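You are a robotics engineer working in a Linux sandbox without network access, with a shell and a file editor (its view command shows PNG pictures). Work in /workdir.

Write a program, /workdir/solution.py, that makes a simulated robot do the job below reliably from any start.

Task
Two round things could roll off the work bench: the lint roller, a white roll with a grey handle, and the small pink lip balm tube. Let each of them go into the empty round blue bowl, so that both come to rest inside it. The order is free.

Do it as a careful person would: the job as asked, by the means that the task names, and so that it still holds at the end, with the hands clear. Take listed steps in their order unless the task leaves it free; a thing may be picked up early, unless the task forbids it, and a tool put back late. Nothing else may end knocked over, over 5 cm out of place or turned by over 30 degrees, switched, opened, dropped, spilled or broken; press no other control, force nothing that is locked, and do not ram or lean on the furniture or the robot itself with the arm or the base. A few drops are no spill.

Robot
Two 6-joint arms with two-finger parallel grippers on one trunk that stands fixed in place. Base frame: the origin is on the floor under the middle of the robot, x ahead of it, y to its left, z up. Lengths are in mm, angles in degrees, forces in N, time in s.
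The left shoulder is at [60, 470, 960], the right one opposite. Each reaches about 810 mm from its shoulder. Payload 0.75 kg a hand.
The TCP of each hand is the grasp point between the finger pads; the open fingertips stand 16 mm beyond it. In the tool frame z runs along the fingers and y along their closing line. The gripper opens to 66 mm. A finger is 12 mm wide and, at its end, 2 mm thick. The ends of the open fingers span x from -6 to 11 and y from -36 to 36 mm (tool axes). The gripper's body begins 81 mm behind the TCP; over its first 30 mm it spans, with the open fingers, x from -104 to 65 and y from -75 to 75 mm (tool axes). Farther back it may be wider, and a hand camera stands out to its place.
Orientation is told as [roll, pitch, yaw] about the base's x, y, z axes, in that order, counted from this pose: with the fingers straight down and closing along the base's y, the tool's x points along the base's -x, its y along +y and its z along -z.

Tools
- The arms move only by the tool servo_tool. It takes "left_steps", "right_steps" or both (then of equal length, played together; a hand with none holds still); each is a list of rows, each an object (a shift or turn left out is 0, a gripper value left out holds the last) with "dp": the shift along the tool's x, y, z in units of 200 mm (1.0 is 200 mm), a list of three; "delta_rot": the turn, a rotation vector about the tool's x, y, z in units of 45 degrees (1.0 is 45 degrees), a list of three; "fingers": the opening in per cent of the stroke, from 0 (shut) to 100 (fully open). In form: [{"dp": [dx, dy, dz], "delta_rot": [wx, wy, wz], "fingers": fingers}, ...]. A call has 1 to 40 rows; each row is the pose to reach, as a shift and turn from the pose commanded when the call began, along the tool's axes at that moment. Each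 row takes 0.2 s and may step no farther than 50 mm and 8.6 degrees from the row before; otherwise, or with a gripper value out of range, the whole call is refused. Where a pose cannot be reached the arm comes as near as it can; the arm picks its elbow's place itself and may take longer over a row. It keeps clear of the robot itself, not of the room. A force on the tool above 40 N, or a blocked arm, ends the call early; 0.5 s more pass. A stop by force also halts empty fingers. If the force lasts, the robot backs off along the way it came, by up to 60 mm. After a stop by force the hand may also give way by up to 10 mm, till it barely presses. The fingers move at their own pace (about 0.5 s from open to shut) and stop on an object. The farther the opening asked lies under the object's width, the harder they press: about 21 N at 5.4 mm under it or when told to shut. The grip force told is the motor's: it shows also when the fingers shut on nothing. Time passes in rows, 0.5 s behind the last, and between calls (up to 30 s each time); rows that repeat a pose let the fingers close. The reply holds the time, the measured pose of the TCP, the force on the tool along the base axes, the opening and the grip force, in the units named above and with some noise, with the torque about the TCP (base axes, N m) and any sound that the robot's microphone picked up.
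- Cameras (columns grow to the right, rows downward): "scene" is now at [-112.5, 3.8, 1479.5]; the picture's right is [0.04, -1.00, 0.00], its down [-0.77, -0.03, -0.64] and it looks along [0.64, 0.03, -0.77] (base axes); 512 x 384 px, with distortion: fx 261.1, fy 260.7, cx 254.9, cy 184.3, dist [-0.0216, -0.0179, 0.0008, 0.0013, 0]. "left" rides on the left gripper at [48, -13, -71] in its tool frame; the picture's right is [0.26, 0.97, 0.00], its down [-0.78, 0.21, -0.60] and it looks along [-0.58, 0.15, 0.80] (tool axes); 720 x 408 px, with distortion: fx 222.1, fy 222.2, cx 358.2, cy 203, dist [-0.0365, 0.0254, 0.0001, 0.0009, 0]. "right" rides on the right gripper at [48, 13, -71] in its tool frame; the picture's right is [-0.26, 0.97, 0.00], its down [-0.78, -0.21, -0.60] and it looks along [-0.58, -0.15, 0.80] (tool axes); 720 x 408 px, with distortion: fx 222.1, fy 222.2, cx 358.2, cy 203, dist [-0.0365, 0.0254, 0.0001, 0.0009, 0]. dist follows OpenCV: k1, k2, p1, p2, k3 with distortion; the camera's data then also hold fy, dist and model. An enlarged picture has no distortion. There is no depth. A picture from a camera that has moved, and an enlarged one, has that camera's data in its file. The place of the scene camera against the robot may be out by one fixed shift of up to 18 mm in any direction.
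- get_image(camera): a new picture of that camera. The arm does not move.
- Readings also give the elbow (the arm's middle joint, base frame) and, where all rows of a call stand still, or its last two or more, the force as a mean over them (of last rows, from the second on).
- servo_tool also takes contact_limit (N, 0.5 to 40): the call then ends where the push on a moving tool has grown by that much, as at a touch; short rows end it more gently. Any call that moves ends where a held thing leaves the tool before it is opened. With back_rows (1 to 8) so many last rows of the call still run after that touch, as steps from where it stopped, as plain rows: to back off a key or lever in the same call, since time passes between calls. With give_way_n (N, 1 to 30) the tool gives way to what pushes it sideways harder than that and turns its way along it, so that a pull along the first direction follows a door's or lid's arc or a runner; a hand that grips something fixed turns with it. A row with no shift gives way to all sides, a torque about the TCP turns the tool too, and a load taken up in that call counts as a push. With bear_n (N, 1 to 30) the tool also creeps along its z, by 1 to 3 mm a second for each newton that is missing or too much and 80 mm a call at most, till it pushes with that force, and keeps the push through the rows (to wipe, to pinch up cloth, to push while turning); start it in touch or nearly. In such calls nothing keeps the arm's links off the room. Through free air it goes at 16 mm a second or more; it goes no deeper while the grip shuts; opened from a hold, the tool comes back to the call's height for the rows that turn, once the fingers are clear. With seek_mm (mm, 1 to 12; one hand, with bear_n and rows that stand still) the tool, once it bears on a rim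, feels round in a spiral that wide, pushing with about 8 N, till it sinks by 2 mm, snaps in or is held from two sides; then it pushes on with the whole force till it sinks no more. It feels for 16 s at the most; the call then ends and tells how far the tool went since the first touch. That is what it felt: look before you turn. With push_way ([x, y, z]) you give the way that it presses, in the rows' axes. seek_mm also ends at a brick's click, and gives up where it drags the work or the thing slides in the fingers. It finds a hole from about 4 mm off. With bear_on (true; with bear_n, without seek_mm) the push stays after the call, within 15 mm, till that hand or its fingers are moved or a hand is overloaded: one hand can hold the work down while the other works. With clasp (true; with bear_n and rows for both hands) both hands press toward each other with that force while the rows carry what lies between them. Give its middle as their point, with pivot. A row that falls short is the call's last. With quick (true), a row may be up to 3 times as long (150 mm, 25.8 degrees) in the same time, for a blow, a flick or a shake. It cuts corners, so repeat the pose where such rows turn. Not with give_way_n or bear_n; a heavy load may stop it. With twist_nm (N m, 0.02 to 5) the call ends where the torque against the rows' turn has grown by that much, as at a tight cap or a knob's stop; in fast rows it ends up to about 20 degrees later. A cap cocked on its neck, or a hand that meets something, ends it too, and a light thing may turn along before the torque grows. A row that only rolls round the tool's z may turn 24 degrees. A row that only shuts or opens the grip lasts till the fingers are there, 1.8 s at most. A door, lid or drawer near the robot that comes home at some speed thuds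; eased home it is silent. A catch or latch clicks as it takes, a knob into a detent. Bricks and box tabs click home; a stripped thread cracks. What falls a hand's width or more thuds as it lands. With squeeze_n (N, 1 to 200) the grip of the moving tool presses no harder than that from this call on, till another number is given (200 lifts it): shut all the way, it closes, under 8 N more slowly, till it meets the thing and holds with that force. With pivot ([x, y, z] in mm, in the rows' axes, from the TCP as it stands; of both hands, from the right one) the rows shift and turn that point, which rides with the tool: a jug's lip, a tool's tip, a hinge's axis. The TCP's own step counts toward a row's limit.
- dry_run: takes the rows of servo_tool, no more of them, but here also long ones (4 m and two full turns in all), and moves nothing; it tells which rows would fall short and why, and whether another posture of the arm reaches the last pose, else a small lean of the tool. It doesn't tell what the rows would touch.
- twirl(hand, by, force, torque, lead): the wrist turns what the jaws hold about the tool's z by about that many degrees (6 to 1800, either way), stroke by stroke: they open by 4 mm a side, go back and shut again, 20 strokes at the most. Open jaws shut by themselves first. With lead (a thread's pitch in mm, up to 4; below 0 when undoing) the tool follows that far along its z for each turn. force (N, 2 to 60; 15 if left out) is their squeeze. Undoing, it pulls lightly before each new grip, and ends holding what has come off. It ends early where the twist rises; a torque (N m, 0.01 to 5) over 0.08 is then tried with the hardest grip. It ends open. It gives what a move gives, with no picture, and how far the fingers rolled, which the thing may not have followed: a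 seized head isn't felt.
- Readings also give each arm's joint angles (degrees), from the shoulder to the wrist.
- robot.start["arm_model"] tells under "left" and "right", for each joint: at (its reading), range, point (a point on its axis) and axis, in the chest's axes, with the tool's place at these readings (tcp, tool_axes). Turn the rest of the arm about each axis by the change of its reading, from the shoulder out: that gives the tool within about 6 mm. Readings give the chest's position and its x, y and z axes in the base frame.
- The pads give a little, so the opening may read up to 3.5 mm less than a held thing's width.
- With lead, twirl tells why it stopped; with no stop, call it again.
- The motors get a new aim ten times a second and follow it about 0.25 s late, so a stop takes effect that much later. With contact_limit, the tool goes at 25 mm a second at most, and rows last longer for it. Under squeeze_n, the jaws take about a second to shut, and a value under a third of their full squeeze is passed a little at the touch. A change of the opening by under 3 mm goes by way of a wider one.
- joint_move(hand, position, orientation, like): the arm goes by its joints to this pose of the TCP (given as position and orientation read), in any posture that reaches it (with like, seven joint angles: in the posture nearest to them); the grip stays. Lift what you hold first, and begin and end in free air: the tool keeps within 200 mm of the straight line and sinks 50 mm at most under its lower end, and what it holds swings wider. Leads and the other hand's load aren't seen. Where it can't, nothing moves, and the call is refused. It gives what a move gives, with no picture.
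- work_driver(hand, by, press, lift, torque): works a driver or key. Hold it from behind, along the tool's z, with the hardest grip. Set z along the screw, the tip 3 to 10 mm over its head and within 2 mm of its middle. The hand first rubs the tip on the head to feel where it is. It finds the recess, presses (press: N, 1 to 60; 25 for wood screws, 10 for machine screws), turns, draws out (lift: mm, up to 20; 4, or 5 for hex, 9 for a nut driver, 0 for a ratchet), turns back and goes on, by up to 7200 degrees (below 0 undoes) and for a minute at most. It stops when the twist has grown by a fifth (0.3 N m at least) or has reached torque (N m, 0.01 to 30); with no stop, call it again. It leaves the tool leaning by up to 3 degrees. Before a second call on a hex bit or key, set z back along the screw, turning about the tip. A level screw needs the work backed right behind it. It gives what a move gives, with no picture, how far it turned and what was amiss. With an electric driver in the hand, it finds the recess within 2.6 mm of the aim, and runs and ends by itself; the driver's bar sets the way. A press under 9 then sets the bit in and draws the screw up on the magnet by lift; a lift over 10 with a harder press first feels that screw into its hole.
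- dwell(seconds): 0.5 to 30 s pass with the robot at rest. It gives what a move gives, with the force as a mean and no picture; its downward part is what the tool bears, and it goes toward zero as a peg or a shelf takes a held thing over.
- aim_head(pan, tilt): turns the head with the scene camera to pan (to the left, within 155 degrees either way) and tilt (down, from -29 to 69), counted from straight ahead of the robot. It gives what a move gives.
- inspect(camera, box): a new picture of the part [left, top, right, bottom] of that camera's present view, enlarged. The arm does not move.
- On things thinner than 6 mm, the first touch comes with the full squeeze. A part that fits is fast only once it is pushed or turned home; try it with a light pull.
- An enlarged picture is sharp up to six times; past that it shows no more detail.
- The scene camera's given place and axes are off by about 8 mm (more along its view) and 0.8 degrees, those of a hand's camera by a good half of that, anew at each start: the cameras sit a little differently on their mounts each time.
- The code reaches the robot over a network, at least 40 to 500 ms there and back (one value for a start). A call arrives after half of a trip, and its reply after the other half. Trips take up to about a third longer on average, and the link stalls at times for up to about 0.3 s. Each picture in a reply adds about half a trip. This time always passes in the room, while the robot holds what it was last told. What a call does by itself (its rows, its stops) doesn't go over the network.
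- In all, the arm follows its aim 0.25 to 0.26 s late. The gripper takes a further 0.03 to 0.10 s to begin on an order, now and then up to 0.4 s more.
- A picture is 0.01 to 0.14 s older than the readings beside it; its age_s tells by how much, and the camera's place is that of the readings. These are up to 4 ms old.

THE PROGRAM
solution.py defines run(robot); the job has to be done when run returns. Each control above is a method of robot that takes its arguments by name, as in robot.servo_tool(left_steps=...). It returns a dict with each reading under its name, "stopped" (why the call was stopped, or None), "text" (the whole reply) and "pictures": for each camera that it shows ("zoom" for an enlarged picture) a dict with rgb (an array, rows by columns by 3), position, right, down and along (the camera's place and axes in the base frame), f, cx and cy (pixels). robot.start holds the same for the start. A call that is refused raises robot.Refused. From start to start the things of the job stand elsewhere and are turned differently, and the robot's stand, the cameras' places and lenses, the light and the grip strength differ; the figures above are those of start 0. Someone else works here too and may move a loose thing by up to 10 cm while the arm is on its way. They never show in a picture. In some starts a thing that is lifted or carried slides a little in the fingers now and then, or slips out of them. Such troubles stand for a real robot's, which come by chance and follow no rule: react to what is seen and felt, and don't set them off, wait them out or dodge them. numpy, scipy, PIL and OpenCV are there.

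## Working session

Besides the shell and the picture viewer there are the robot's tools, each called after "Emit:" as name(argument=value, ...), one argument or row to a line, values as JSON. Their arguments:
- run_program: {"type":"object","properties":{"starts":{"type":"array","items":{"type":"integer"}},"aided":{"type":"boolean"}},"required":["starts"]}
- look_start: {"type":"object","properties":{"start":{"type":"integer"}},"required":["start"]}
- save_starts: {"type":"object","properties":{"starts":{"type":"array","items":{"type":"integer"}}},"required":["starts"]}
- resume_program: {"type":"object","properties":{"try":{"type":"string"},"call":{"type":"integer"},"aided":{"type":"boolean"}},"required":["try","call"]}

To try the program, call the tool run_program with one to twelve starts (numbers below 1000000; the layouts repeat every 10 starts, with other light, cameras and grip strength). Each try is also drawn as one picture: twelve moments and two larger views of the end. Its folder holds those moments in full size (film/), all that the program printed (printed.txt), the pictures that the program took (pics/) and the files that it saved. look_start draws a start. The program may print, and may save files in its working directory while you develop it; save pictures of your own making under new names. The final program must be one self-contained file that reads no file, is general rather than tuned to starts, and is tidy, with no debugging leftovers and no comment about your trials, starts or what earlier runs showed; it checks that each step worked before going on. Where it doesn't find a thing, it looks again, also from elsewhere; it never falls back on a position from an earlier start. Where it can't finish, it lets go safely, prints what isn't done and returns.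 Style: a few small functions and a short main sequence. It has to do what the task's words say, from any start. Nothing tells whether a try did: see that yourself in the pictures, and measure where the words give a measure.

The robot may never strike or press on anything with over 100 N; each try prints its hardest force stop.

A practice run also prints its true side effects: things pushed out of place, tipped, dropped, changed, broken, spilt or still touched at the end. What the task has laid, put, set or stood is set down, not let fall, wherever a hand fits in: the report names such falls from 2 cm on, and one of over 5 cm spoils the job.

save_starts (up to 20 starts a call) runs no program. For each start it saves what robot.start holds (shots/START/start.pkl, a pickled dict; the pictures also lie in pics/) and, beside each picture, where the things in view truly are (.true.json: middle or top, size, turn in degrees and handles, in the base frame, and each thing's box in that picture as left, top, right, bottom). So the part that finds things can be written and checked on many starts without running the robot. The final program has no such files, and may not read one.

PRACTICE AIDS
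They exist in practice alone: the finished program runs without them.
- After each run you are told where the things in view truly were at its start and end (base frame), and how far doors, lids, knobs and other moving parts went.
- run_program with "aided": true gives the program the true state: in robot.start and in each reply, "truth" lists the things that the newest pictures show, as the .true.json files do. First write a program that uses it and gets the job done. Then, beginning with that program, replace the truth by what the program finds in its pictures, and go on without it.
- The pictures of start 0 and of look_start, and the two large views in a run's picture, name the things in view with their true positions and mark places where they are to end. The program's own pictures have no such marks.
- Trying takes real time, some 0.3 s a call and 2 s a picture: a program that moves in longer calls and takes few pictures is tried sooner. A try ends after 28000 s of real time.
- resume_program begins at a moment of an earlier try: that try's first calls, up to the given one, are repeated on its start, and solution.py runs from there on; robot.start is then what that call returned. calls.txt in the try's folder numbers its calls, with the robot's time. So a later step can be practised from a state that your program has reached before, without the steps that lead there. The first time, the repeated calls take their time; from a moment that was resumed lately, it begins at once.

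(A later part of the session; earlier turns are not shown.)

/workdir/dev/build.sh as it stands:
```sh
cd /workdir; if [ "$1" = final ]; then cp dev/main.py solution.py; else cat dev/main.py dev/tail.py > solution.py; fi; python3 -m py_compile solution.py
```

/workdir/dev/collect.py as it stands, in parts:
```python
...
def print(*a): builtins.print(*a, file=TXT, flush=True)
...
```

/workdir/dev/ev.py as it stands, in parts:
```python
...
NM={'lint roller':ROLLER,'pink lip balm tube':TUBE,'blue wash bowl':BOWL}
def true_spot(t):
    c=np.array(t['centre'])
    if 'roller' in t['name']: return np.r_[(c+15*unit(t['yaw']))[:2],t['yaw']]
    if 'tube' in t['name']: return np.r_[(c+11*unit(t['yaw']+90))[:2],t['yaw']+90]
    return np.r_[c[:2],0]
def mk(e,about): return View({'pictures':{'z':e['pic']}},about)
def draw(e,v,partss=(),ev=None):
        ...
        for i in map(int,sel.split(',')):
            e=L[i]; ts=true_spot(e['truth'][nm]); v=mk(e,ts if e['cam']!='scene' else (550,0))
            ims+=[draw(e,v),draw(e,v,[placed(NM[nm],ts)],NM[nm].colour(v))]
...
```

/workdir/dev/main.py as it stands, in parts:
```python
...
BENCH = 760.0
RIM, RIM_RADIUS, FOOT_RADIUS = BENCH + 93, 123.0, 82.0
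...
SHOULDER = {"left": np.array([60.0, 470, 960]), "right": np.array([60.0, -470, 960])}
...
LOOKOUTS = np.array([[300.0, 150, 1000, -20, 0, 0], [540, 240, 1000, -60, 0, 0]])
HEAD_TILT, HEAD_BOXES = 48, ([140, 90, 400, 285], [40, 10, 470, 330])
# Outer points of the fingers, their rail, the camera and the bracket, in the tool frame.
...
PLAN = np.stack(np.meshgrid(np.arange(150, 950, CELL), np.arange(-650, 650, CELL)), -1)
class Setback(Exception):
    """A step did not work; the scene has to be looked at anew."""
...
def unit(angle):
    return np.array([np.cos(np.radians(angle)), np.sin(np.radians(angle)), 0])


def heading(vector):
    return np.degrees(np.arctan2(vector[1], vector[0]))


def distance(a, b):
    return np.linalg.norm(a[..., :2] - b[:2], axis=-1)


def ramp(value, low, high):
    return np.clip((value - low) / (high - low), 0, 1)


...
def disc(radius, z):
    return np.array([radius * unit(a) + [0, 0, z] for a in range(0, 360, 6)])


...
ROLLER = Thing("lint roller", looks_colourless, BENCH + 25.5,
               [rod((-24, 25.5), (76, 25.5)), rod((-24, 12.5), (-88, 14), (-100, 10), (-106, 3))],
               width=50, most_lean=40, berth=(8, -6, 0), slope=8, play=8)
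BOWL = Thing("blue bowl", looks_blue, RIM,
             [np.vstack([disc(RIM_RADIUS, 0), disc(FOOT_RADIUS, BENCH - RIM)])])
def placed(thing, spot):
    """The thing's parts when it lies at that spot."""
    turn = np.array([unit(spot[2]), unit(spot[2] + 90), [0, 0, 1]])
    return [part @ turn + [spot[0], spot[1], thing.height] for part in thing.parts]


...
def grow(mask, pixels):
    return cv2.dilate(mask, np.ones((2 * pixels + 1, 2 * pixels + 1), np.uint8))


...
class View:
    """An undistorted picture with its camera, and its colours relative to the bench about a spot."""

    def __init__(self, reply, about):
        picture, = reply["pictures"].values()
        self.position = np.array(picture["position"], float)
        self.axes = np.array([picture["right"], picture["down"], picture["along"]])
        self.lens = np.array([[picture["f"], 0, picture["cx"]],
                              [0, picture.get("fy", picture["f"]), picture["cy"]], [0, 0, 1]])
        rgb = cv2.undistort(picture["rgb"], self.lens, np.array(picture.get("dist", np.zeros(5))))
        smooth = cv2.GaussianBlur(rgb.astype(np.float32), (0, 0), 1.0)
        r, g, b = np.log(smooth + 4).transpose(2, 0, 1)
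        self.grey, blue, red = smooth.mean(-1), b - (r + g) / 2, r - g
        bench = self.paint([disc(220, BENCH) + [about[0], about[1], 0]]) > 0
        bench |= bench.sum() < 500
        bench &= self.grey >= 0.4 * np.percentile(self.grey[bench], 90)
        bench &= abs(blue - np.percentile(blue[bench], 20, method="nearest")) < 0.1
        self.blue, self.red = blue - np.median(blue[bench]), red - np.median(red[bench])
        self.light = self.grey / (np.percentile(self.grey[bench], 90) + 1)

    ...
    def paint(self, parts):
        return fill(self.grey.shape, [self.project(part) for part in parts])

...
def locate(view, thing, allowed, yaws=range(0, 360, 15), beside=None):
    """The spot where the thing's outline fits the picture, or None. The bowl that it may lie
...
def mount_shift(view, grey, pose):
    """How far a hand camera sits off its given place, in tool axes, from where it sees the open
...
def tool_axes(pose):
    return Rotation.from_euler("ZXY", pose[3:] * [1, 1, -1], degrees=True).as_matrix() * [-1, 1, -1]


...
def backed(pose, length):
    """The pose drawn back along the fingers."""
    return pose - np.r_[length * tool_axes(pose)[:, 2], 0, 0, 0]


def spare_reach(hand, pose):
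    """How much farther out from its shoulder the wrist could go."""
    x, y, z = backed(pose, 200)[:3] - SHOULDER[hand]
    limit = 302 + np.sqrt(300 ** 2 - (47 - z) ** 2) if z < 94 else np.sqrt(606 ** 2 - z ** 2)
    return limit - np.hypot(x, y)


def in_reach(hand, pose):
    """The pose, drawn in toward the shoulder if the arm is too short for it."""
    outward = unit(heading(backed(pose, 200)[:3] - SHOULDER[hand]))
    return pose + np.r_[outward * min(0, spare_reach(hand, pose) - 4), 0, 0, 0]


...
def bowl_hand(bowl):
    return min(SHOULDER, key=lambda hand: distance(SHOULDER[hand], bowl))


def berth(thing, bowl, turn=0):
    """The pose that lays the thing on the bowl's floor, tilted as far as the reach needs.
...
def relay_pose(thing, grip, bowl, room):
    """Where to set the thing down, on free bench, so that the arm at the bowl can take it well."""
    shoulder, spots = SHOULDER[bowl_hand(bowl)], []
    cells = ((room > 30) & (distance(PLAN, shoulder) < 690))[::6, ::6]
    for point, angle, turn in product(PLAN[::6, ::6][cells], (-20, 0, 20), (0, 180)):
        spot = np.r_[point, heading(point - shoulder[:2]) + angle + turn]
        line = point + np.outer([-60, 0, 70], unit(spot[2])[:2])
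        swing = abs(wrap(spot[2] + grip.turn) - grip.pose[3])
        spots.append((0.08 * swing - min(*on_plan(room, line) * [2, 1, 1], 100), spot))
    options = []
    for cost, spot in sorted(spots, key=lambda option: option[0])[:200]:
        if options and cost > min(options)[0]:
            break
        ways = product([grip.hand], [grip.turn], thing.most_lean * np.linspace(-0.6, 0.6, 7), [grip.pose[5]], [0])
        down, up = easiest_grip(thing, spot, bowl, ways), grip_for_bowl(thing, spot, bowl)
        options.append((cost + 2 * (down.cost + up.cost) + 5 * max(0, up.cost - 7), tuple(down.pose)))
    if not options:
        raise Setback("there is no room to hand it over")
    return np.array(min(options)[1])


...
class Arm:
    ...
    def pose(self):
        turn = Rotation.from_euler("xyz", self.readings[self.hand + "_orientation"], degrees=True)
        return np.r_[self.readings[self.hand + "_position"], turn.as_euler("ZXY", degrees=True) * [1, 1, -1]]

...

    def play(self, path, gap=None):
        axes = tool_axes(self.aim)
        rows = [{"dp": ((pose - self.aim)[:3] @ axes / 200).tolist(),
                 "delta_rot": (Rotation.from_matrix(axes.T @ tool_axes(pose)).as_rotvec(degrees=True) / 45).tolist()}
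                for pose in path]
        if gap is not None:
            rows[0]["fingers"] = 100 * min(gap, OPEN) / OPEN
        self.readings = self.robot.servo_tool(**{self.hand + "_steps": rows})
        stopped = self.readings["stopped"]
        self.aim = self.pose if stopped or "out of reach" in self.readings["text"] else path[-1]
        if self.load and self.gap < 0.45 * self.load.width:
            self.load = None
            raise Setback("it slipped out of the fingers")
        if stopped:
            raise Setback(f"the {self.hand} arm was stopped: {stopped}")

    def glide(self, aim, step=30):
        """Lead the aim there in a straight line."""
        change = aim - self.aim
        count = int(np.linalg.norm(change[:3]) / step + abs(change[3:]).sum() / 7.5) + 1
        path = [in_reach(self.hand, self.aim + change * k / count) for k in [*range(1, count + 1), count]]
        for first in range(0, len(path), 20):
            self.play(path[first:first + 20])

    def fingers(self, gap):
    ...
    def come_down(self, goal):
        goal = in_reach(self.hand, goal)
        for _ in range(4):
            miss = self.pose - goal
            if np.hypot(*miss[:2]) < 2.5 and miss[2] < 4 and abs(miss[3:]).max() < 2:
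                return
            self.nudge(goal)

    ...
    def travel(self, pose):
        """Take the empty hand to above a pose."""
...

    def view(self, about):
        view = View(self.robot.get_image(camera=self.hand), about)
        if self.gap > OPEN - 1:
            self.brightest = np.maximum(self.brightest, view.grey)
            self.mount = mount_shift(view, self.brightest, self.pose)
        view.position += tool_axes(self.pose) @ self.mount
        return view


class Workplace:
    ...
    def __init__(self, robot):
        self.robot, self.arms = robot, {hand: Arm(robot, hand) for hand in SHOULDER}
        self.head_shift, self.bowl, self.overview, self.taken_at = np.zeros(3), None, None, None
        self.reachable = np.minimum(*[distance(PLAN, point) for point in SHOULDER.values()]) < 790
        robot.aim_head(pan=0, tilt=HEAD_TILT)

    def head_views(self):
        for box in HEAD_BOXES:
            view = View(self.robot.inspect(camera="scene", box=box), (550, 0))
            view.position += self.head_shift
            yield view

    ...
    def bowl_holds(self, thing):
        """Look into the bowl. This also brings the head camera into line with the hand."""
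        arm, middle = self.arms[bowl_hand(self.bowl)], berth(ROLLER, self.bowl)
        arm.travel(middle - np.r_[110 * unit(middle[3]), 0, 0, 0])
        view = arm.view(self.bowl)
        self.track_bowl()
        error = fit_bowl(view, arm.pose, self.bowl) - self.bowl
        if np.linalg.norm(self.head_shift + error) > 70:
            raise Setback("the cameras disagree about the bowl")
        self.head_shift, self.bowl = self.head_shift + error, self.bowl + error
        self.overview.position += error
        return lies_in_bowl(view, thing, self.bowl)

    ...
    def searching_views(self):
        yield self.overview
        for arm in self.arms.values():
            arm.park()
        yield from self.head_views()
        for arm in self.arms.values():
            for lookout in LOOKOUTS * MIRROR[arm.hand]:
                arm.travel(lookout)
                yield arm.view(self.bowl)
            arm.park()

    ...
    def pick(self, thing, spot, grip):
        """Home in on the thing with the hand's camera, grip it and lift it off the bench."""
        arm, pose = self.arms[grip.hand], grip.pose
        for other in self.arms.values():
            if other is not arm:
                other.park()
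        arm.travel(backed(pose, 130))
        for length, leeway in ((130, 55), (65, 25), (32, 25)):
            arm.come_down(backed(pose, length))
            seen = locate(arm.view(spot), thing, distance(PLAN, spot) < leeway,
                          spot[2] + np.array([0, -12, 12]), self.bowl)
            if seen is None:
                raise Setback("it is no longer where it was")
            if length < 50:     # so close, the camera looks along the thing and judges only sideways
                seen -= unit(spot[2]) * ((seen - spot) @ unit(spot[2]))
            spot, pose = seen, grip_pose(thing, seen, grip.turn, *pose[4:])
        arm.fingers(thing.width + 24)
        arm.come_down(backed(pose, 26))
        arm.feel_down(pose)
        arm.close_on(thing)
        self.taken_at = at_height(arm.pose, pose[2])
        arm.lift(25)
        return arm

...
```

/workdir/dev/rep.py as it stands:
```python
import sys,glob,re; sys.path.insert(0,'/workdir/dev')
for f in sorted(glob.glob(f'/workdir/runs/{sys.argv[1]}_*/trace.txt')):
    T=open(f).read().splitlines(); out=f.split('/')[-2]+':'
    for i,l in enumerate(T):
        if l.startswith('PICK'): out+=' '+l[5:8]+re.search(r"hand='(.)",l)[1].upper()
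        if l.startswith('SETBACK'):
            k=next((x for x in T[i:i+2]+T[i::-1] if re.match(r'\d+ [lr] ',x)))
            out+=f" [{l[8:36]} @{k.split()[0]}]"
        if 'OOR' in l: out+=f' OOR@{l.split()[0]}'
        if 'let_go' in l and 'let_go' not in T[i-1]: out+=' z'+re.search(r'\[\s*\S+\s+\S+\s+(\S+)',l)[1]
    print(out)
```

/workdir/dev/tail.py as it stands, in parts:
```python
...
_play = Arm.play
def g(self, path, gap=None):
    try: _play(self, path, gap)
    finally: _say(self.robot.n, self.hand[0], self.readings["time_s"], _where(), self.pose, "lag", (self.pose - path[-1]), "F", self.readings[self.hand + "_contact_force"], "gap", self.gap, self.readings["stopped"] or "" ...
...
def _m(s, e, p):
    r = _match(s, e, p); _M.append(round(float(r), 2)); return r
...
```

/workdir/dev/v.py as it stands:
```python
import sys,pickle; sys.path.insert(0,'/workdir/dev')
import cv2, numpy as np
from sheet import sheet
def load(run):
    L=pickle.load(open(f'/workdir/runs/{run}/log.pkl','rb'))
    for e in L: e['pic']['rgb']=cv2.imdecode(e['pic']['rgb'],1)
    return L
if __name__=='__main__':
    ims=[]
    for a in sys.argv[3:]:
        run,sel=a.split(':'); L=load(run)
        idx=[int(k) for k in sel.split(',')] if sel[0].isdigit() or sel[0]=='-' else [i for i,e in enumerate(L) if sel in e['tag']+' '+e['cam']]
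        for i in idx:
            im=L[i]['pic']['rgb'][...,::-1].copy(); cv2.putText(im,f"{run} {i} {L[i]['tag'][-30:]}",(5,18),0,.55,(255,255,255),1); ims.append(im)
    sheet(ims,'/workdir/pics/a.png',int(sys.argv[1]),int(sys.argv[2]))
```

```bash
cd /workdir && python3 dev/rep.py 010; ls runs | tr '\n' ' '; grep -n "PIC\|locate\|SETB" runs/010_*3/trace.txt | head -60 | cut -c1-200
```

```text
010_start1: lipL z787.8 linR z787.9 linL z803.6
010_start2: lipL z785.2 linR z788.7 linL [it is no longer where it was @120] linR z789.7 linL z799.
010_start3: lipL z785. linR [it is no longer where it was @69] linR [it is no longer where it was @80] linR [it is no longer where it was @92] linR [it is no longer where it was @103] linR [it is no longer where it was @114] linR [it is no longer where it was @125]
010_start4: lipL z783.2 linR [it is no longer where it was @73] linR [it is no longer where it was @84] linR [it is no longer where it was @95] linR [it is no longer where it was @106] linR [it is no longer where it was @117] linR [it is no longer where it was @128]
010_start5: lipL z787.5 linR [it is no longer where it was @73] linR [it is no longer where it was @91] linR [it is no longer where it was @109] linR [it is no longer where it was @125] linR [it is no longer where it was @143] linR [it is no longer where it was @162]
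010_start6: lipL z787.3 linR [the right arm was stopped: s @90] z786.4 linR [the right arm was stopped: s @137] z785. linR [the right arm was stopped: s @180] z790.4 linR [it is no longer where it was @207] linR [it is no longer where it was @219] linR [it is no longer where it was @231]
010_start7: [the hand camera does not see @8] [the hand camera does not see @13] [the hand camera does not see @18] [the hand camera does not see @23] [the hand camera does not see @28] [the hand camera does not see @33] [the hand camera does not see @38] [the hand camera does not see @43] [the hand camera does not see @48] [the hand camera does not see @53] [the hand camera does not see @58] [the hand camera does not see @63] [the hand camera does not see @68] [the hand camera does not see @73]
010_start9: lipL z785.8 linR [it is no longer where it was @71] linR [it is no longer where it was @89] linR [it is no longer where it was @103] linR [it is no longer where it was @120] linR [it is no longer where it was @133] linR [it is no longer where it was @151]
002_start4 003_start0 004_start0 005_start0 005_start6 006_start0 007_start1 007_start11 007_start14 007_start16 007_start2 007_start20 007_start3 007_start4 007_start5 007_start7 007_start8 007_start9 008_start0 008_start8 009_start0 009_start1 009_start2 009_start3 009_start4 009_start8 010_start1 010_start2 010_start3 010_start4 010_start5 010_start6 010_start7 010_start9 3:4 PIC 0 scene survey/track_bowl/head_views {'lint': (457, -120, 786, -47.0, 0), 'blue': (619, 113, 806, -135.0, 0), 'pink': (380, 16, 770, -135.0, 90)}
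4:   > locate ('blue bowl', array([641.7, 136.3,  25.3]), [0.89, 0.89, 0.89]) 0.1s
6:6 PIC 1 left bowl_holds/view {'lint': (457, -120, 786, -47.0, 0), 'blue': (619, 113, 806, -135.0, 0), 'pink': (380, 16, 770, -135.0, 90)}
8:7 PIC 2 scene bowl_holds/track_bowl/head_views {'lint': (457, -120, 786, -47.0, 0), 'blue': (619, 113, 806, -135.0, 0), 'pink': (380, 16, 770, -135.0, 90)}
9:   > locate ('blue bowl', array([640.5, 134.7, -18.7]), [0.89, 0.89, 0.89]) 0.2s
11:   > locate ('lip balm tube', array([370.9,   8. , 136.6]), [0.86, -0.49, -0.11]) 0.4s
12:PICK lip balm tube [370.9   8.  136.6] Grip(cost=np.float64(0.43395213130354593), hand='left', pose=array([370. ,   8.8, 772.8, -43.4,   0. ,  23. ]), turn=180) bowl [616.9 117.4   0. ] shift [-23.
16:11 PIC 3 left _pk2/pick/view {'lint': (457, -120, 786, -47.0, 0), 'blue': (619, 113, 806, -135.0, 0), 'pink': (380, 16, 770, -135.0, 90)}
18:   > locate ('lip balm tube', array([382.1,  15.9, 135. ]), [0.86, 0.0, -0.8]) 0.2s
21:14 PIC 4 left _pk2/pick/view {'lint': (457, -120, 786, -47.0, 0), 'blue': (619, 113, 806, -135.0, 0), 'pink': (380, 16, 770, -135.0, 90)}
23:   > locate ('lip balm tube', array([384.7,  16.4, 135.2]), [0.86]) 0.1s
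26:17 PIC 5 left _pk2/pick/view {'lint': (457, -120, 786, -47.0, 0), 'blue': (619, 113, 806, -135.0, 0), 'pink': (380, 16, 770, -135.0, 90)}
28:   > locate ('lip balm tube', array([385.1,  17.2, 134.5]), [0.77]) 0.1s
41:30 PIC 6 scene lay_in_bowl/track_bowl/head_views {'lint': (457, -120, 786, -47.0, 0), 'blue': (619, 113, 806, -135.0, 0), 'pink': (379, 21, 796, -138.0, 89)}
42:   > locate ('blue bowl', array([618.4, 119.1,   3.8]), [0.88, 0.88, 0.87]) 0.2s
46:34 PIC 7 scene lay_in_bowl/track_bowl/head_views {'lint': (457, -120, 786, -47.0, 0), 'blue': (619, 113, 806, -135.0, 0), 'pink': (641, 150, 878, -110.0, 92)}
47:   > locate ('blue bowl', array([617.5, 118.6,  -4.4]), [0.88, 0.88, 0.88]) 0.2s
49:36 PIC 8 scene lay_in_bowl/track_bowl/head_views {'lint': (457, -120, 786, -47.0, 0), 'blue': (619, 113, 806, -135.0, 0), 'pink': (641, 149, 816, -111.0, 92)}
50:   > locate ('blue bowl', array([614.1, 114.4, -13.3]), [0.85, 0.85, 0.85]) 0.1s
69:55 PIC 9 scene survey/track_bowl/head_views {'lint': (457, -120, 786, -47.0, 0), 'blue': (615, 112, 806, -134.0, 0), 'pink': (638, 155, 774, -120.0, 90)}
70:   > locate ('blue bowl', array([613.8, 118.3,   3.5]), [0.86, 0.86, 0.86]) 0.1s
72:57 PIC 10 left bowl_holds/view {'lint': (457, -120, 786, -47.0, 0), 'blue': (615, 112, 806, -134.0, 0), 'pink': (638, 155, 774, -120.0, 90)}
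74:58 PIC 11 scene bowl_holds/track_bowl/head_views {'lint': (457, -120, 786, -47.0, 0), 'blue': (615, 112, 806, -134.0, 0), 'pink': (638, 155, 774, -120.0, 90)}
75:   > locate ('blue bowl', array([613.9, 115.4, -12. ]), [0.86, 0.86, 0.86]) 0.2s
78:60 PIC 12 scene survey/track_bowl/head_views {'lint': (457, -120, 786, -47.0, 0), 'blue': (615, 112, 806, -134.0, 0), 'pink': (638, 155, 774, -120.0, 90)}
79:   > locate ('blue bowl', array([611.2, 116.1,  -1. ]), [0.86, 0.86, 0.86]) 0.1s
81:62 PIC 13 left bowl_holds/view {'lint': (457, -120, 786, -47.0, 0), 'blue': (615, 112, 806, -134.0, 0), 'pink': (638, 155, 774, -120.0, 90)}
83:63 PIC 14 scene bowl_holds/track_bowl/head_views {'lint': (457, -120, 786, -47.0, 0), 'blue': (615, 112, 806, -134.0, 0), 'pink': (638, 155, 774, -120.0, 90)}
84:   > locate ('blue bowl', array([610.5, 116.8, -22.7]), [0.86, 0.86, 0.86]) 0.2s
86:   > locate ('lint roller', array([ 456.1, -137.9,  314.3]), [0.86, 0.86, 0.65]) 0.5s
89:PICK lint roller [ 456.1 -137.9  314.3] Grip(cost=np.float64(0.4570352399016525), hand='right', pose=array([ 455.8, -137.5,  788.5,  -45.7,    0. ,   10. ]), turn=0) bowl [611.4 115.4   0. ] shift 
94:68 PIC 15 right _pk2/pick/view {'lint': (457, -120, 786, -47.0, 0), 'blue': (615, 112, 806, -134.0, 0), 'pink': (638, 155, 774, -120.0, 90)}
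96:   > locate ('lint roller', None, [-0.35, -0.36, -0.43]) 0.3s
97:SETBACK it is no longer where it was
100:71 PIC 16 scene survey/track_bowl/head_views {'lint': (457, -120, 786, -47.0, 0), 'blue': (615, 112, 806, -134.0, 0), 'pink': (638, 155, 774, -120.0, 90)}
101:   > locate ('blue bowl', array([611.9, 115.5,  30.3]), [0.86, 0.86, 0.86]) 0.1s
103:73 PIC 17 left bowl_holds/view {'lint': (457, -120, 786, -47.0, 0), 'blue': (615, 112, 806, -134.0, 0), 'pink': (638, 155, 774, -120.0, 90)}
105:74 PIC 18 scene bowl_holds/track_bowl/head_views {'lint': (457, -120, 786, -47.0, 0), 'blue': (615, 112, 806, -134.0, 0), 'pink': (638, 155, 774, -120.0, 90)}
106:   > locate ('blue bowl', array([610.1, 113.3, -19.4]), [0.86, 0.86, 0.86]) 0.1s
108:   > locate ('lint roller', array([ 459.2, -137.4,  314.3]), [0.85, 0.63, 0.85]) 0.5s
111:PICK lint roller [ 459.2 -137.4  314.3] Grip(cost=np.float64(0.45652959665542997), hand='right', pose=array([ 458.9, -137. ,  788.5,  -45.7,    0. ,   10. ]), turn=0) bowl [611.3 115.3   0. ] shif
116:79 PIC 19 right _pk2/pick/view {'lint': (457, -120, 786, -47.0, 0), 'blue': (615, 112, 806, -134.0, 0), 'pink': (638, 155, 774, -120.0, 90)}
118:   > locate ('lint roller', None, [-0.39, -0.39, -0.44]) 0.3s
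119:SETBACK it is no longer where it was
123:83 PIC 20 scene survey/track_bowl/head_views {'lint': (457, -120, 786, -47.0, 0), 'blue': (615, 112, 806, -134.0, 0), 'pink': (638, 155, 774, -120.0, 90)}
124:   > locate ('blue bowl', array([611.8, 117.1,  12.8]), [0.86, 0.86, 0.86]) 0.2s
126:85 PIC 21 left bowl_holds/view {'lint': (457, -120, 786, -47.0, 0), 'blue': (615, 112, 806, -134.0, 0), 'pink': (638, 155, 774, -120.0, 90)}
128:86 PIC 22 scene bowl_holds/track_bowl/head_views {'lint': (457, -120, 786, -47.0, 0), 'blue': (615, 112, 806, -134.0, 0), 'pink': (638, 155, 774, -120.0, 90)}
129:   > locate ('blue bowl', array([612. , 117. , -30.5]), [0.86, 0.86, 0.86]) 0.2s
131:   > locate ('lint roller', array([ 456.6, -137.4,  314.3]), [0.85, 0.85, 0.65]) 0.4s
134:PICK lint roller [ 456.6 -137.4  314.3] Grip(cost=np.float64(0.4570847591417902), hand='right', pose=array([ 456.3, -137. ,  788.5,  -45.7,    0. ,   10. ]), turn=0) bowl [611.3 115.5   0. ] shift
139:91 PIC 23 right _pk2/pick/view {'lint': (457, -120, 786, -47.0, 0), 'blue': (615, 112, 806, -134.0, 0), 'pink': (638, 155, 774, -120.0, 90)}
141:   > locate ('lint roller', None, [-0.38, -0.36, -0.41]) 0.3s
142:SETBACK it is no longer where it was
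145:94 PIC 24 scene survey/track_bowl/head_views {'lint': (457, -120, 786, -47.0, 0), 'blue': (615, 112, 806, -134.0, 0), 'pink': (638, 155, 774, -120.0, 90)}
146:   > locate ('blue bowl', array([612.9, 115.5,   4.7]), [0.87, 0.86, 0.87]) 0.2s
148:96 PIC 25 left bowl_holds/view {'lint': (457, -120, 786, -47.0, 0), 'blue': (615, 112, 806, -134.0, 0), 'pink': (638, 155, 774, -120.0, 90)}
150:97 PIC 26 scene bowl_holds/track_bowl/head_views {'lint': (457, -120, 786, -47.0, 0), 'blue': (615, 112, 806, -134.0, 0), 'pink': (638, 155, 774, -120.0, 90)}
151:   > locate ('blue bowl', array([611. , 114.6,  -0.3]), [0.86, 0.86, 0.86]) 0.1s
153:   > locate ('lint roller', array([ 457.3, -136.5,  314.4]), [0.85, 0.64, 0.85]) 0.4s
```

View /workdir/start0/pics/000_scene.png

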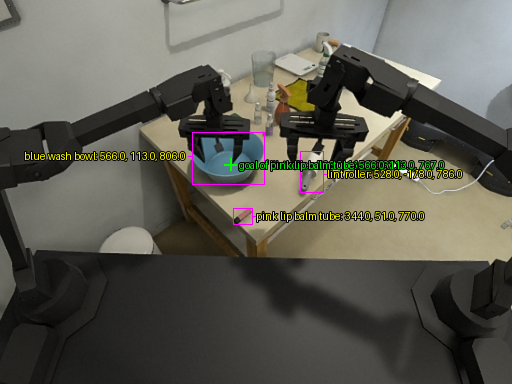

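```bash
cd /workdir && cat dev/data.py; cat > dev/t10.py <<'E'
import sys,glob; sys.path.insert(0,'/workdir/dev')
from ev import *
np.set_printoptions(suppress=True,precision=2,linewidth=200)
def layers(e):
    v=mk(e,(550,0)); p=e['pic']
    rgb=cv2.undistort(p['rgb'],v.lens,np.array(p.get('dist',np.zeros(5))))
    s=cv2.GaussianBlur(rgb.astype(np.float32),(0,0),1.0); r,g,b=np.log(s+4).transpose(2,0,1)
    return v,s.mean(-1),b-(r+g)/2,r-g
def rule(v,grey,blue,red,spot,bowl):
    m=v.paint([np.vstack([disc(50,BENCH)+[*spot[:2],0],disc(180,BENCH)+[*bowl[:2],0]])])>0
    m&=grow(v.paint(placed(BOWL,bowl)),5)==0
    n0=m.sum()
    m|=m.sum()<500
    m&=grey>=0.4*np.percentile(grey[m],95)
    m&=blue<=np.percentile(blue[m],10)+0.3
    return np.median(blue[m]),np.median(red[m]),np.percentile(grey[m],90),n0,m.sum()
for run in sorted(glob.glob('runs/009_*')+glob.glob('runs/010_*')):
    run=run.split('/')[1]; L=load(run); R={}
    for i,e in enumerate(L):
        if 'blue wash bowl' not in e['truth']: continue
        bowl=true_spot(e['truth']['blue wash bowl']); spot=bowl
        if 'pick' in e['tag']:
            c=[true_spot(e['truth'][n]) for n in list(NM)[:2] if n in e['truth']]
            if not c: continue
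            spot=min(c,key=lambda s:distance(s,e['poses'][e['cam']]))
        R.setdefault(e['cam'],[]).append((i,*rule(*layers(e),spot,bowl)))
    for c,r in R.items():
        r=np.array(r); print(run,c[0],len(r),'blue',np.percentile(r[:,1],[0,50,100]),'red',np.percentile(r[:,2],[0,50,100]),'grey',np.percentile(r[:,3],[0,50,100]).round(),'n',int(r[:,5].min()))
E
python3 dev/t10.py
```

```text
import pickle, glob
def logs(pat='007_start*'):
    for f in sorted(glob.glob(f'/workdir/runs/{pat}/log.pkl'), key=lambda f:(f.split('/')[-2].split('_')[0], int(f.split('start')[-1].split('/')[0].split('_')[0]))):
        yield f.split('/')[-2], pickle.load(open(f,'rb'))
009_start0 s 29 blue [-0.25 -0.24 -0.24] red [0.06 0.06 0.07] grey [165. 165. 167.] n 4222
009_start0 l 46 blue [-0.28 -0.27 -0.25] red [0.07 0.08 0.09] grey [118. 161. 189.] n 15542
009_start0 r 4 blue [-0.26 -0.26 -0.25] red [0.07 0.07 0.07] grey [134. 153. 166.] n 40251
009_start1 s 32 blue [-0.43 -0.43 -0.4 ] red [0.23 0.23 0.24] grey [125. 138. 140.] n 757
009_start1 l 33 blue [-0.23 -0.23 -0.21] red [0.05 0.06 0.06] grey [109. 120. 140.] n 7196
009_start1 r 6 blue [-0.21 -0.2  -0.07] red [-0.01  0.03  0.03] grey [115. 135. 141.] n 18237
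009_start2 s 31 blue [-0.24 -0.24 -0.24] red [0.06 0.06 0.07] grey [138. 153. 153.] n 2396
009_start2 l 53 blue [-0.27 -0.26 -0.24] red [0.06 0.08 0.08] grey [137. 154. 172.] n 6150
009_start2 r 4 blue [-0.26 -0.26 -0.25] red [0.06 0.06 0.07] grey [125. 135. 163.] n 17500
009_start3 s 29 blue [-0.23 -0.23 -0.23] red [0.07 0.07 0.07] grey [157. 161. 162.] n 3769
009_start3 l 43 blue [-0.18 -0.18 -0.13] red [-0.01  0.01  0.02] grey [138. 167. 205.] n 6136
009_start3 r 4 blue [-0.2 -0.2 -0.2] red [0.02 0.02 0.02] grey [160. 162. 164.] n 33216
009_start4 s 46 blue [-0.13 -0.13 -0.13] red [-0.01 -0.01 -0.01] grey [140. 161. 162.] n 2071
009_start4 l 34 blue [-0.14 -0.13 -0.12] red [-0.   -0.    0.01] grey [122. 156. 177.] n 5887
009_start4 r 18 blue [-0.13 -0.12 -0.02] red [-0.05 -0.01 -0.  ] grey [115. 155. 163.] n 4489
009_start8 s 45 blue [-0.25 -0.25 -0.25] red [0.06 0.06 0.06] grey [128. 133. 134.] n 1344
009_start8 l 38 blue [-0.27 -0.24 -0.23] red [0.06 0.07 0.08] grey [120. 155. 172.] n 3496
009_start8 r 14 blue [-0.26 -0.25 -0.25] red [0.07 0.07 0.08] grey [138. 148. 170.] n 3221
010_start1 s 17 blue [-0.43 -0.43 -0.28] red [0.21 0.23 0.24] grey [122. 138. 140.] n 2933
010_start1 l 11 blue [-0.23 -0.23 -0.2 ] red [0.05 0.06 0.06] grey [106. 120. 137.] n 6056
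010_start1 r 3 blue [-0.2  -0.2  -0.19] red [0.03 0.03 0.03] grey [127. 128. 130.] n 19346
010_start2 s 22 blue [-0.25 -0.24 -0.24] red [0.06 0.06 0.07] grey [144. 153. 154.] n 2811
010_start2 l 15 blue [-0.27 -0.26 -0.24] red [0.06 0.08 0.08] grey [127. 150. 170.] n 5224
010_start2 r 6 blue [-0.26 -0.26 -0.26] red [0.06 0.07 0.07] grey [130. 139. 171.] n 17241
010_start3 s 21 blue [-0.23 -0.23 -0.23] red [0.07 0.07 0.07] grey [157. 161. 162.] n 3785
010_start3 l 12 blue [-0.18 -0.16 -0.16] red [-0.    0.01  0.02] grey [157. 178. 198.] n 5705
010_start3 r 6 blue [-0.2 -0.2 -0.2] red [0.02 0.02 0.02] grey [152. 164. 169.] n 39512
010_start4 s 21 blue [-0.13 -0.13 -0.13] red [-0.01 -0.01 -0.01] grey [141. 161. 161.] n 3141
010_start4 l 12 blue [-0.14 -0.13 -0.13] red [-0.   -0.    0.01] grey [147. 167. 175.] n 5464
010_start4 r 6 blue [-0.12 -0.12 -0.12] red [-0. -0. -0.] grey [152. 159. 183.] n 41458
010_start5 s 21 blue [-0.29 -0.29 -0.29] red [0.08 0.08 0.09] grey [136. 151. 151.] n 3369
010_start5 l 12 blue [-0.29 -0.26 -0.26] red [0.04 0.04 0.05] grey [124. 143. 150.] n 5949
010_start5 r 12 blue [-0.27 -0.27 -0.27] red [0.07 0.07 0.07] grey [135. 148. 157.] n 28108
010_start6 s 24 blue [-0.27 -0.27 -0.27] red [0.08 0.08 0.09] grey [140. 144. 144.] n 3647
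010_start6 l 12 blue [-0.24 -0.24 -0.23] red [0.04 0.05 0.05] grey [130. 143. 155.] n 4545
010_start6 r 12 blue [-0.28 -0.27 -0.26] red [0.09 0.09 0.09] grey [133. 143. 158.] n 28182
010_start7 s 28 blue [-0.26 -0.26 -0.26] red [0.08 0.08 0.08] grey [139. 140. 140.] n 6196
010_start7 l 14 blue [-0.27 -0.27 -0.27] red [0.07 0.08 0.08] grey [121. 134. 142.] n 679
010_start9 s 21 blue [-0.25 -0.25 -0.24] red [0.1 0.1 0.1] grey [138. 141. 141.] n 4244
010_start9 l 12 blue [-0.24 -0.24 -0.23] red [0.05 0.06 0.07] grey [116. 143. 153.] n 8213
010_start9 r 13 blue [-0.28 -0.23 -0.15] red [0.04 0.07 0.08] grey [148. 165. 187.] n 24826
```

```bash
cd /workdir && grep -n "" runs/010_start6/trace.txt | sed -n '/PICK lint/,/SETBACK/p' | head -40 | cut -c1-230; sed -n '86,92p' runs/010_start6/calls.txt | cut -c1-400
```

```text
89:PICK lint roller [503.5 -93.5 120.5] Grip(cost=np.float64(1.3946898278566944), hand='right', pose=array([503. , -93.1, 788.4, -59.5,   4. ,  10. ]), turn=180) bowl [620.3  99.7   0. ] shift [-23.9 -16.4   0. ]
90:64 l 99.0 _pk2/pick/park/travel [ 260.8  378.3 1062.2  -30.    -0.2    0.4] lag [ 0.8 -1.7  2.2 -0.  -0.2  0.4] F [7.5, -4.7, 2.9] gap 66.0   
91:65 r 103.7 _pk2/pick/travel [ 453.4 -118.9  979.3  -47.5    3.9    8.3] lag [-1.3 -1.3  3.6  0.3  0.4 -0.4] F [-16.8, -17.8, -6.7] gap 66.0   
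92:66 r 105.2 _pk2/pick/travel [481.2 -82.  961.5 -59.4   3.3   9.9] lag [ 0.1 -0.8 -1.5  0.1 -0.7 -0.1] F [-0.5, -0.8, 0.8] gap 66.0   
93:67 r 106.8 _pk2/pick/come_down/nudge [482.1 -80.1 919.8 -59.5   4.    9.9] lag [-1.6 -2.7  2.1  0.  -0.6 -0.2] F [-19.4, -20.2, -3.4] gap 66.0   
94:68 r 108.0 _pk2/pick/come_down/nudge [486.4 -75.3 918.6 -59.5   4.8   9.7] lag [ 0.9  0.2  4.6  0.   0.2 -0.4] F [-19.5, -21.5, -5.3] gap 66.0   
95:69 r 109.1 _pk2/pick/come_down/nudge [484.5 -77.7 916.3 -59.6   3.9  10.1] lag [ 1.5  0.8  4.7 -0.1  0.2 -0.3] F [-22.5, -23.6, -5.4] gap 66.0   
96:70 PIC 15 right _pk2/pick/view {'lint': (521, -90, 786, 122.0, 0), 'blue': (629, 110, 806, -134.0, 0), 'pink': (646, 154, 774, -113.0, 90)}
97:   > mount_shift [-7.  -1.3  0.7] 0.1s
98:   > locate ('lint roller', array([520.7, -88.8, 121.7]), [0.9, 0.9, 0.26]) 0.3s
99:71 r 111.8 _pk2/pick/come_down/nudge [507.4 -80.3 851.5 -58.3   3.6  10.1] lag [-1.6  1.6  3.9 -0.  -0.2 -0.2] F [-22.3, -21.5, -0.9] gap 66.0   
100:72 r 112.9 _pk2/pick/come_down/nudge [511.2 -81.  850.3 -58.3   3.8  10. ] lag [-0.9  1.8  2.7 -0.  -0.4 -0.2] F [-20.9, -19.5, 1.1] gap 66.0   
101:73 PIC 16 right _pk2/pick/view {'lint': (521, -90, 786, 122.0, 0), 'blue': (629, 110, 806, -134.0, 0), 'pink': (646, 154, 774, -113.0, 90)}
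102:   > mount_shift [-7.1 -1.4  1. ] 0.1s
103:   > locate ('lint roller', array([519.2, -83.5, 121.4]), [0.9]) 0.1s
104:74 r 114.9 _pk2/pick/come_down/nudge [515.7 -76.9 825.  -58.4   4.9   9.6] lag [ 0.9  4.5  7.8  0.2  0.6 -0.5] F [5.7, 5.4, 5.6] gap 66.0   
105:75 r 116.1 _pk2/pick/come_down/nudge [514.9 -78.7 819.1 -58.5   4.3   9.9] lag [ 1.8  5.4  7.   0.2  0.9 -0.6] F [0.0, -0.6, 3.7] gap 66.0   
106:76 PIC 17 right _pk2/pick/view {'lint': (521, -90, 786, 122.0, 0), 'blue': (629, 110, 806, -134.0, 0), 'pink': (646, 154, 774, -113.0, 90)}
107:   > mount_shift [-7.3 -1.2  0.5] 0.1s
108:   > locate ('lint roller', array([518.5, -81.7, 121.2]), [0.9]) 0.1s
109:77 r 118.1 _pk2/pick/fingers [514.8 -79.2 818.3 -58.6   4.2  10. ] lag [ 1.7  4.9  6.2  0.2  0.8 -0.5] F [-2.3, -2.1, 3.8] gap 66.0   
110:78 r 119.3 _pk2/pick/come_down/nudge [514.1 -80.1 815.7 -58.6   4.   10. ] lag [ 0.6  4.8  8.   0.4  0.8 -0.5] F [5.5, 4.8, 6.3] gap 66.0   
111:79 r 120.4 _pk2/pick/feel_down/nudge [514.5 -80.5 811.6 -58.7   3.9  10. ] lag [ 0.3  4.8  7.9  0.3  0.7 -0.5] F [5.4, 5.8, 5.1] gap 66.0   
112:80 r 121.6 _pk2/pick/feel_down/nudge [515.1 -81.4 807.4 -58.7   3.9  10. ] lag [-0.2  4.4  7.7  0.2  0.7 -0.5] F [1.8, 3.2, 5.9] gap 66.0   
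113:81 r 122.7 _pk2/pick/feel_down/nudge [515.4 -81.9 802.2 -58.6   3.7  10.1] lag [-1.1  3.9  6.5  0.3  0.4 -0.4] F [-4.7, -4.1, 3.4] gap 66.0   
114:82 r 123.9 _pk2/pick/feel_down/nudge [516.1 -83.2 795.2 -58.8   3.2  10.2] lag [-2.3  2.6  3.5  0.2 -0.4 -0.1] F [-18.8, -17.4, 3.1] gap 66.0   
115:83 r 125.0 _pk2/pick/feel_down/nudge [519.9 -82.  793.3 -58.8   4.2   9.9] lag [-1.   3.3  5.6  0.2 -0.2 -0.2] F [-10.9, -8.1, 4.7] gap 66.0   
116:84 r 126.2 _pk2/pick/feel_down/nudge [520.9 -81.2 791.2 -58.7   4.6   9.8] lag [ 1.   5.   7.5  0.3  0.5 -0.4] F [0.0, 1.8, 4.6] gap 66.0   
117:85 r 127.3 _pk2/pick/feel_down/nudge [519.9 -82.6 788.1 -58.9   4.2   9.9] lag [ 1.9  5.3  7.1  0.2  0.7 -0.5] F [2.1, 2.0, 2.4] gap 66.0   
118:86 r 128.9 _pk2/pick/close_on/fingers [519.9 -82.8 787.7 -58.8   4.3   9.9] lag [ 1.9  5.1  6.7  0.3  0.8 -0.5] F [-3.9, -4.0, 5.7] gap 50.4   
119:87 r 130.6 _pk2/pick/lift [511.6 -91.9 805.4 -59.    1.   10.5] lag [ -5.1  -3.2 -27.3   0.1  -2.5   0.1] F [0.5, 1.0, -9.7] gap 50.4   
120:88 PIC 18 scene track_bowl/head_views {'lint': (513, -100, 803, 122.0, 3), 'blue': (629, 110, 806, -134.0, 0), 'pink': (646, 154, 774, -113.0, 90)}
121:   > locate ('blue bowl', array([619.5, 100. , -45.5]), [0.87, 0.87, 0.87]) 0.1s
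122:89 r 133.3 set_down/carry [506.8 -95.9 916.9 -59.1   1.8  10.4] lag [ -0.2   2.1 -21.1   0.   -1.8   0. ] F [21.8, 21.2, -2.9] gap 50.4   
123:SETBACK the right arm was stopped: stopped in row 16 (right hand): the force on the tool passed its limit at 40 N (the readings are from after the stop); the commanded pose is now the measured one
152:PICK lint roller [500.5 -97.8 120.5] Grip(cost=np.float64(1.205226913527855), hand='right', pose=array([500.8, -98.2, 788.5, 120.5,   0. ,  10. ]), turn=0) bowl [620.2 100.6   0. ] shift [-23.  -14.9   0. ]
153:111 l 176.0 _pk2/pick/park/travel [ 262.7  377.  1061.3  -30.    -0.3   -0. ] lag [ 2.7 -3.   1.3  0.  -0.3 -0. ] F [6.7, -4.9, 1.2] gap 66.0   
154:112 r 180.8 _pk2/pick/travel [ 491.2 -144.5  976.3  111.4   -0.4    9.1] lag [ 1.9 -3.   4.5 -0.9 -0.4  0. ] F [-23.1, -15.9, -7.2] gap 66.0   
155:113 r 182.2 _pk2/pick/travel [ 512.2 -121.7  959.6  120.     0.8    9.7] lag [ 1.5 -3.  -3.4 -0.5  0.8 -0.3] F [9.7, 4.8, 4.4] gap 66.0   
156:114 r 183.7 _pk2/pick/come_down/nudge [ 506.7 -118.9  906.4  120.4    1.5   10. ] lag [ -4.1  -4.3 -13.5  -0.7   2.3  -0.3] F [-8.0, -5.7, -5.7] gap 66.0   
86 128.9 s servo_tool
87 130.6 s servo_tool
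88 130.8 s inspect
89 133.3 s servo_tool
90 137.2 s servo_tool
91 141.1 s servo_tool
92 143.3 s servo_tool
```

```bash
cd /workdir && python3 - <<'E'
s=open('dev/main.py').read()
def rep(a,b):
    global s
    assert s.count(a)==1,(s.count(a),a)
    s=s.replace(a,b)
rep('''    """An undistorted picture with its camera, and its colours relative to the bench about a spot."""

    def __init__(self, reply, about):
''','''    """An undistorted picture with its camera. Its colours count from that of the bench, which is
    taken round the things (pairs of a thing and its spot) and between them."""

    def __init__(self, reply, things):
''')
rep('''        bench = self.paint([disc(220, BENCH) + [about[0], about[1], 0]]) > 0
        bench |= bench.sum() < 500
        bench &= self.grey >= 0.4 * np.percentile(self.grey[bench], 90)
        bench &= abs(blue - np.percentile(blue[bench], 20, method="nearest")) < 0.1
''','''        ground = [disc(190 if thing is BOWL else 50, BENCH) + [*spot[:2], 0] for thing, spot in things]
        covered = grow(self.paint([part for pair in things for part in placed(*pair)]), 5)
        bench = self.paint([np.vstack(ground)]) > covered
        bench |= bench.sum() < 500
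        bench &= self.grey >= 0.4 * np.percentile(self.grey[bench], 95)
        bench &= blue <= np.percentile(blue[bench], 10) + 0.3
''')
rep('''    """The pose, drawn in toward the shoulder if the arm is too short for it."""
    outward = unit(heading(backed(pose, 200)[:3] - SHOULDER[hand]))
    return pose + np.r_[outward * min(0, spare_reach(hand, pose) - 4), 0, 0, 0]
''','''    """The pose, drawn in toward the shoulder if the arm is too short for it. High up, where there
    is room, the elbow is kept well bent."""
    outward = unit(heading(backed(pose, 200)[:3] - SHOULDER[hand]))
    margin = 4 + 31 * ramp(pose[2], RIM + 30, RIM + 80)
    return pose + np.r_[outward * min(0, spare_reach(hand, pose) - margin), 0, 0, 0]
''')
rep('''    def play(self, path, gap=None):
        axes''','''    def play(self, path, gap=None):
        """Lead the aim through these poses; tells whether it got to the end."""
        axes''')
rep('''        self.readings = self.robot.servo_tool(**{self.hand + "_steps": rows})
''','''        try:
            self.readings = self.robot.servo_tool(**{self.hand + "_steps": rows})
        except self.robot.Refused as refusal:
            raise Setback(f"a move was refused: {refusal}") from refusal
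''')
rep('''        if stopped:
            raise Setback(f"the {self.hand} arm was stopped: {stopped}")

    def glide(self, aim, step=30):
        """Lead the aim there in a straight line."""
        change = aim - self.aim
        count = int(np.linalg.norm(change[:3]) / step + abs(change[3:]).sum() / 7.5) + 1
        path = [in_reach(self.hand, self.aim + change * k / count) for k in [*range(1, count + 1), count]]
        for first in range(0, len(path), 20):
            self.play(path[first:first + 20])
''','''        return not stopped

    def glide(self, aim, step=30):
        """Lead the aim there in a straight line. The friction of an arm that is nearly stretched
        can read as a force and stop it; then it goes on more slowly."""
        for slowness in (1, 2, 3):
            change = aim - self.aim
            count = int(slowness * (np.linalg.norm(change[:3]) / step + abs(change[3:]).sum() / 7.5)) + 1
            path = [in_reach(self.hand, self.aim + change * k / count) for k in [*range(count + 1), count]]
            if all(self.play(path[first:first + 20]) for first in range(0, len(path), 20)):
                return
            if spare_reach(self.hand, self.pose) > 60:
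                break
        raise Setback(f"the {self.hand} arm was stopped: {self.readings['stopped']}")
''')
rep('''    def view(self, about):
        view = View(self.robot.get_image(camera=self.hand), about)
''','''    def view(self, *things):
        view = View(self.robot.get_image(camera=self.hand), things)
''')
rep('''        self.head_shift, self.bowl, self.overview, self.taken_at = np.zeros(3), None, None, None
''','''        self.head_shift, self.bowl, self.overview, self.taken_at = np.zeros(3), AHEAD, None, None
''')
rep('''View(self.robot.inspect(camera="scene", box=box), (550, 0))''','''View(self.robot.inspect(camera="scene", box=box), [(BOWL, AHEAD)])''')
rep('''        arm, middle = self.arms[bowl_hand(self.bowl)], berth(ROLLER, self.bowl)
        arm.travel(middle - np.r_[110 * unit(middle[3]), 0, 0, 0])
        view = arm.view(self.bowl)
''','''        arm = self.arms[bowl_hand(self.bowl)]
        yaw = heading(self.bowl - SHOULDER[arm.hand])
        arm.travel(np.r_[self.bowl - 125 * unit(yaw), yaw, 0, 12])
        view = arm.view((BOWL, self.bowl))
''')
rep("yield arm.view(self.bowl)","yield arm.view((BOWL, self.bowl))")
rep('''        arm.travel(backed(pose, 130))
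        for length, leeway in ((130, 55), (65, 25), (32, 25)):
            arm.come_down(backed(pose, length))
            seen = locate(arm.view(spot), thing, distance(PLAN, spot) < leeway,
                          spot[2] + np.array([0, -12, 12]), self.bowl)
''','''        arm.travel(backed(pose, 130))
        for length, behind, leeway in ((130, 30, 55), (65, 0, 25), (32, 0, 25)):
            arm.come_down(backed(pose, length) - np.r_[behind * unit(pose[3]), 0, 0, 0])
            view = arm.view((BOWL, self.bowl), (thing, spot))
            seen = locate(view, thing, distance(PLAN, spot) < leeway, spot[2] + np.array([0, -12, 12]), self.bowl)
''')
rep('''HEAD_TILT, HEAD_BOXES =''','''AHEAD = np.array([600.0, 0, 0])  # the middle of the field of work
HEAD_TILT, HEAD_BOXES =''')
rep("0.08 * swing","0.15 * swing")
open('dev/main.py','w').write(s)
t=open('dev/tail.py').read()
t=t.replace("    try: _play(self, path, gap)","    try: return _play(self, path, gap)")
open('dev/tail.py','w').write(t)
t=open('dev/ev.py').read()
t=t.replace("def mk(e,about): return View({'pictures':{'z':e['pic']}},about)","def mk(e,things): return View({'pictures':{'z':e['pic']}},things)")
t=t.replace("v=mk(e,ts if e['cam']!='scene' else (550,0))","v=mk(e,[(NM[nm],ts),(BOWL,true_spot(e['truth']['blue wash bowl']))] if e['cam']!='scene' else [(BOWL,AHEAD)])")
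open('dev/ev.py','w').write(t)
E
cat > dev/t11.py <<'E'
import sys,glob; sys.path.insert(0,'/workdir/dev')
from ev import *
from multiprocessing import Pool
np.set_printoptions(suppress=True,precision=2,linewidth=200)
import main
M=[]; _m=View.match
def m(s,e,p): r=_m(s,e,p); M.append(r); return r
View.match=m
def job(run):
    rng=np.random.default_rng(0); L=load(run); out=[]
    for i,e in enumerate(L):
        T=e['truth']
        if 'blue wash bowl' not in T: continue
        bowl=true_spot(T['blue wash bowl'])
        if e['cam']=='scene':
            v=mk(e,[(BOWL,AHEAD)]); M.clear(); b=locate(v,BOWL,distance(PLAN,bowl)<400,[0])
            out.append(('head',run,i,max(M,default=-1),-1 if b is None else distance(b,bowl)))
        if 'pick' in e['tag']:
            c=[(NM[n],true_spot(T[n])) for n in list(NM)[:2] if n in T and distance(true_spot(T[n]),bowl)>90]
            if not c: continue
            thing,spot=min(c,key=lambda s:distance(s[1],e['poses'][e['cam']]))
            pr=spot+rng.normal(0,1,3)*[8,8,3]
            v=mk(e,[(BOWL,bowl),(thing,pr)]); v.position+=tool_axes(e['poses'][e['cam']])@mount_shift(v,v.grey,e['poses'][e['cam']]); M.clear()
            s=locate(v,thing,distance(PLAN,pr)<45,pr[2]+np.array([0,-12,12]),bowl)
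            out.append((thing.name[:3],run,i,max(M,default=-1),-1 if s is None else distance(s,spot),round(e['poses'][e['cam']][2])))
    return out
if __name__=='__main__':
    runs=[r.split('/')[1] for a in sys.argv[1:] for r in sorted(glob.glob(f'runs/{a}_*'))]
    R=sum(Pool(8).map(job,runs),[])
    for k in ('head','lip','lin'):
        r=[x for x in R if x[0]==k]; print(k,len(r),'match',np.percentile([x[3] for x in r],[0,2,10,50]),'err',np.percentile([x[4] for x in r],[50,90,100]))
        for x in sorted(r,key=lambda x:x[3])[:8]: print('   ',x[1],x[2],round(x[3],2),round(x[4]),x[5:])
E
nproc; OMP_NUM_THREADS=1 timeout 570 python3 dev/t11.py 009 010
```

```text
2
head 387 match [0.17 0.78 0.84 0.86] err [13.27 31.29 33.33]
    009_start1 70 0.17 -1 ()
    009_start1 66 0.18 -1 ()
    010_start1 25 0.19 -1 ()
    009_start1 64 0.19 -1 ()
    009_start1 68 0.19 -1 ()
    009_start1 62 0.2 -1 ()
    009_start1 69 0.73 11 ()
    009_start1 67 0.76 10 ()
lip 79 match [0.77 0.78 0.8  0.86] err [10.89 12.76 15.35]
    009_start0 6 0.77 13 (780,)
    009_start2 34 0.78 10 (776,)
    009_start2 62 0.78 10 (776,)
    009_start2 6 0.79 10 (776,)
    009_start2 41 0.79 10 (776,)
    009_start2 20 0.79 9 (776,)
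    009_start4 6 0.8 15 (780,)
    009_start8 6 0.8 13 (779,)
lin 179 match [0.45 0.47 0.64 0.82] err [ 7.69 17.38 53.73]
    009_start3 19 0.45 -1 (790,)
    009_start8 26 0.45 -1 (788,)
    009_start8 19 0.46 -1 (788,)
    009_start2 80 0.47 -1 (788,)
    009_start1 60 0.47 -1 (780,)
    009_start1 24 0.48 -1 (785,)
    009_start4 27 0.52 -1 (789,)
    009_start0 67 0.55 13 (788,)
```

```bash
cd /workdir && python3 dev/ev.py 010_start1:25,26:b 009_start1:70,69:b; grep -n "PIC 2[3-7] " -A1 runs/010_start1/trace.txt | cut -c1-200
```

```text
153:112 PIC 23 left _pk2/pick/view {'lint': (375, -78, 786, -38.0, 18), 'blue': (525, 47, 806, 147.0, 0), 'pink': (549, 90, 774, -130.0, 90)}
154-   > mount_shift [ 4.9 -1.7  0.5] 0.1s
--
157:114 PIC 24 left _pk2/pick/view {'lint': (375, -78, 786, -38.0, 18), 'blue': (525, 47, 806, 147.0, 0), 'pink': (549, 90, 774, -130.0, 90)}
158-   > mount_shift [ 5.2 -2.1  0.1] 0.1s
--
170:125 PIC 25 scene lay_in_bowl/track_bowl/head_views {'lint': (372, -72, 802, -39.0, 19), 'blue': (525, 47, 806, 147.0, 0), 'pink': (549, 90, 774, -130.0, 90)}
171-   > locate ('blue bowl', array([521.4,  46.8,  22.7]), [0.87, 0.87, 0.87]) 0.1s
--
176:130 PIC 26 scene lay_in_bowl/track_bowl/head_views {'lint': (507, 54, 897, -41.0, 10), 'blue': (525, 47, 806, 147.0, 0), 'pink': (549, 90, 774, -130.0, 90)}
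177-   > locate ('blue bowl', array([519.4,  46.4, -27.3]), [0.83, 0.83, 0.83]) 0.1s
--
179:132 PIC 27 scene lay_in_bowl/track_bowl/head_views {'lint': (509, 53, 837, -41.0, 10), 'blue': (525, 47, 806, 147.0, 0), 'pink': (549, 90, 774, -130.0, 90)}
180-   > locate ('blue bowl', array([519.7,  45.7, -29.2]), [0.83, 0.83, 0.83]) 0.1s
```

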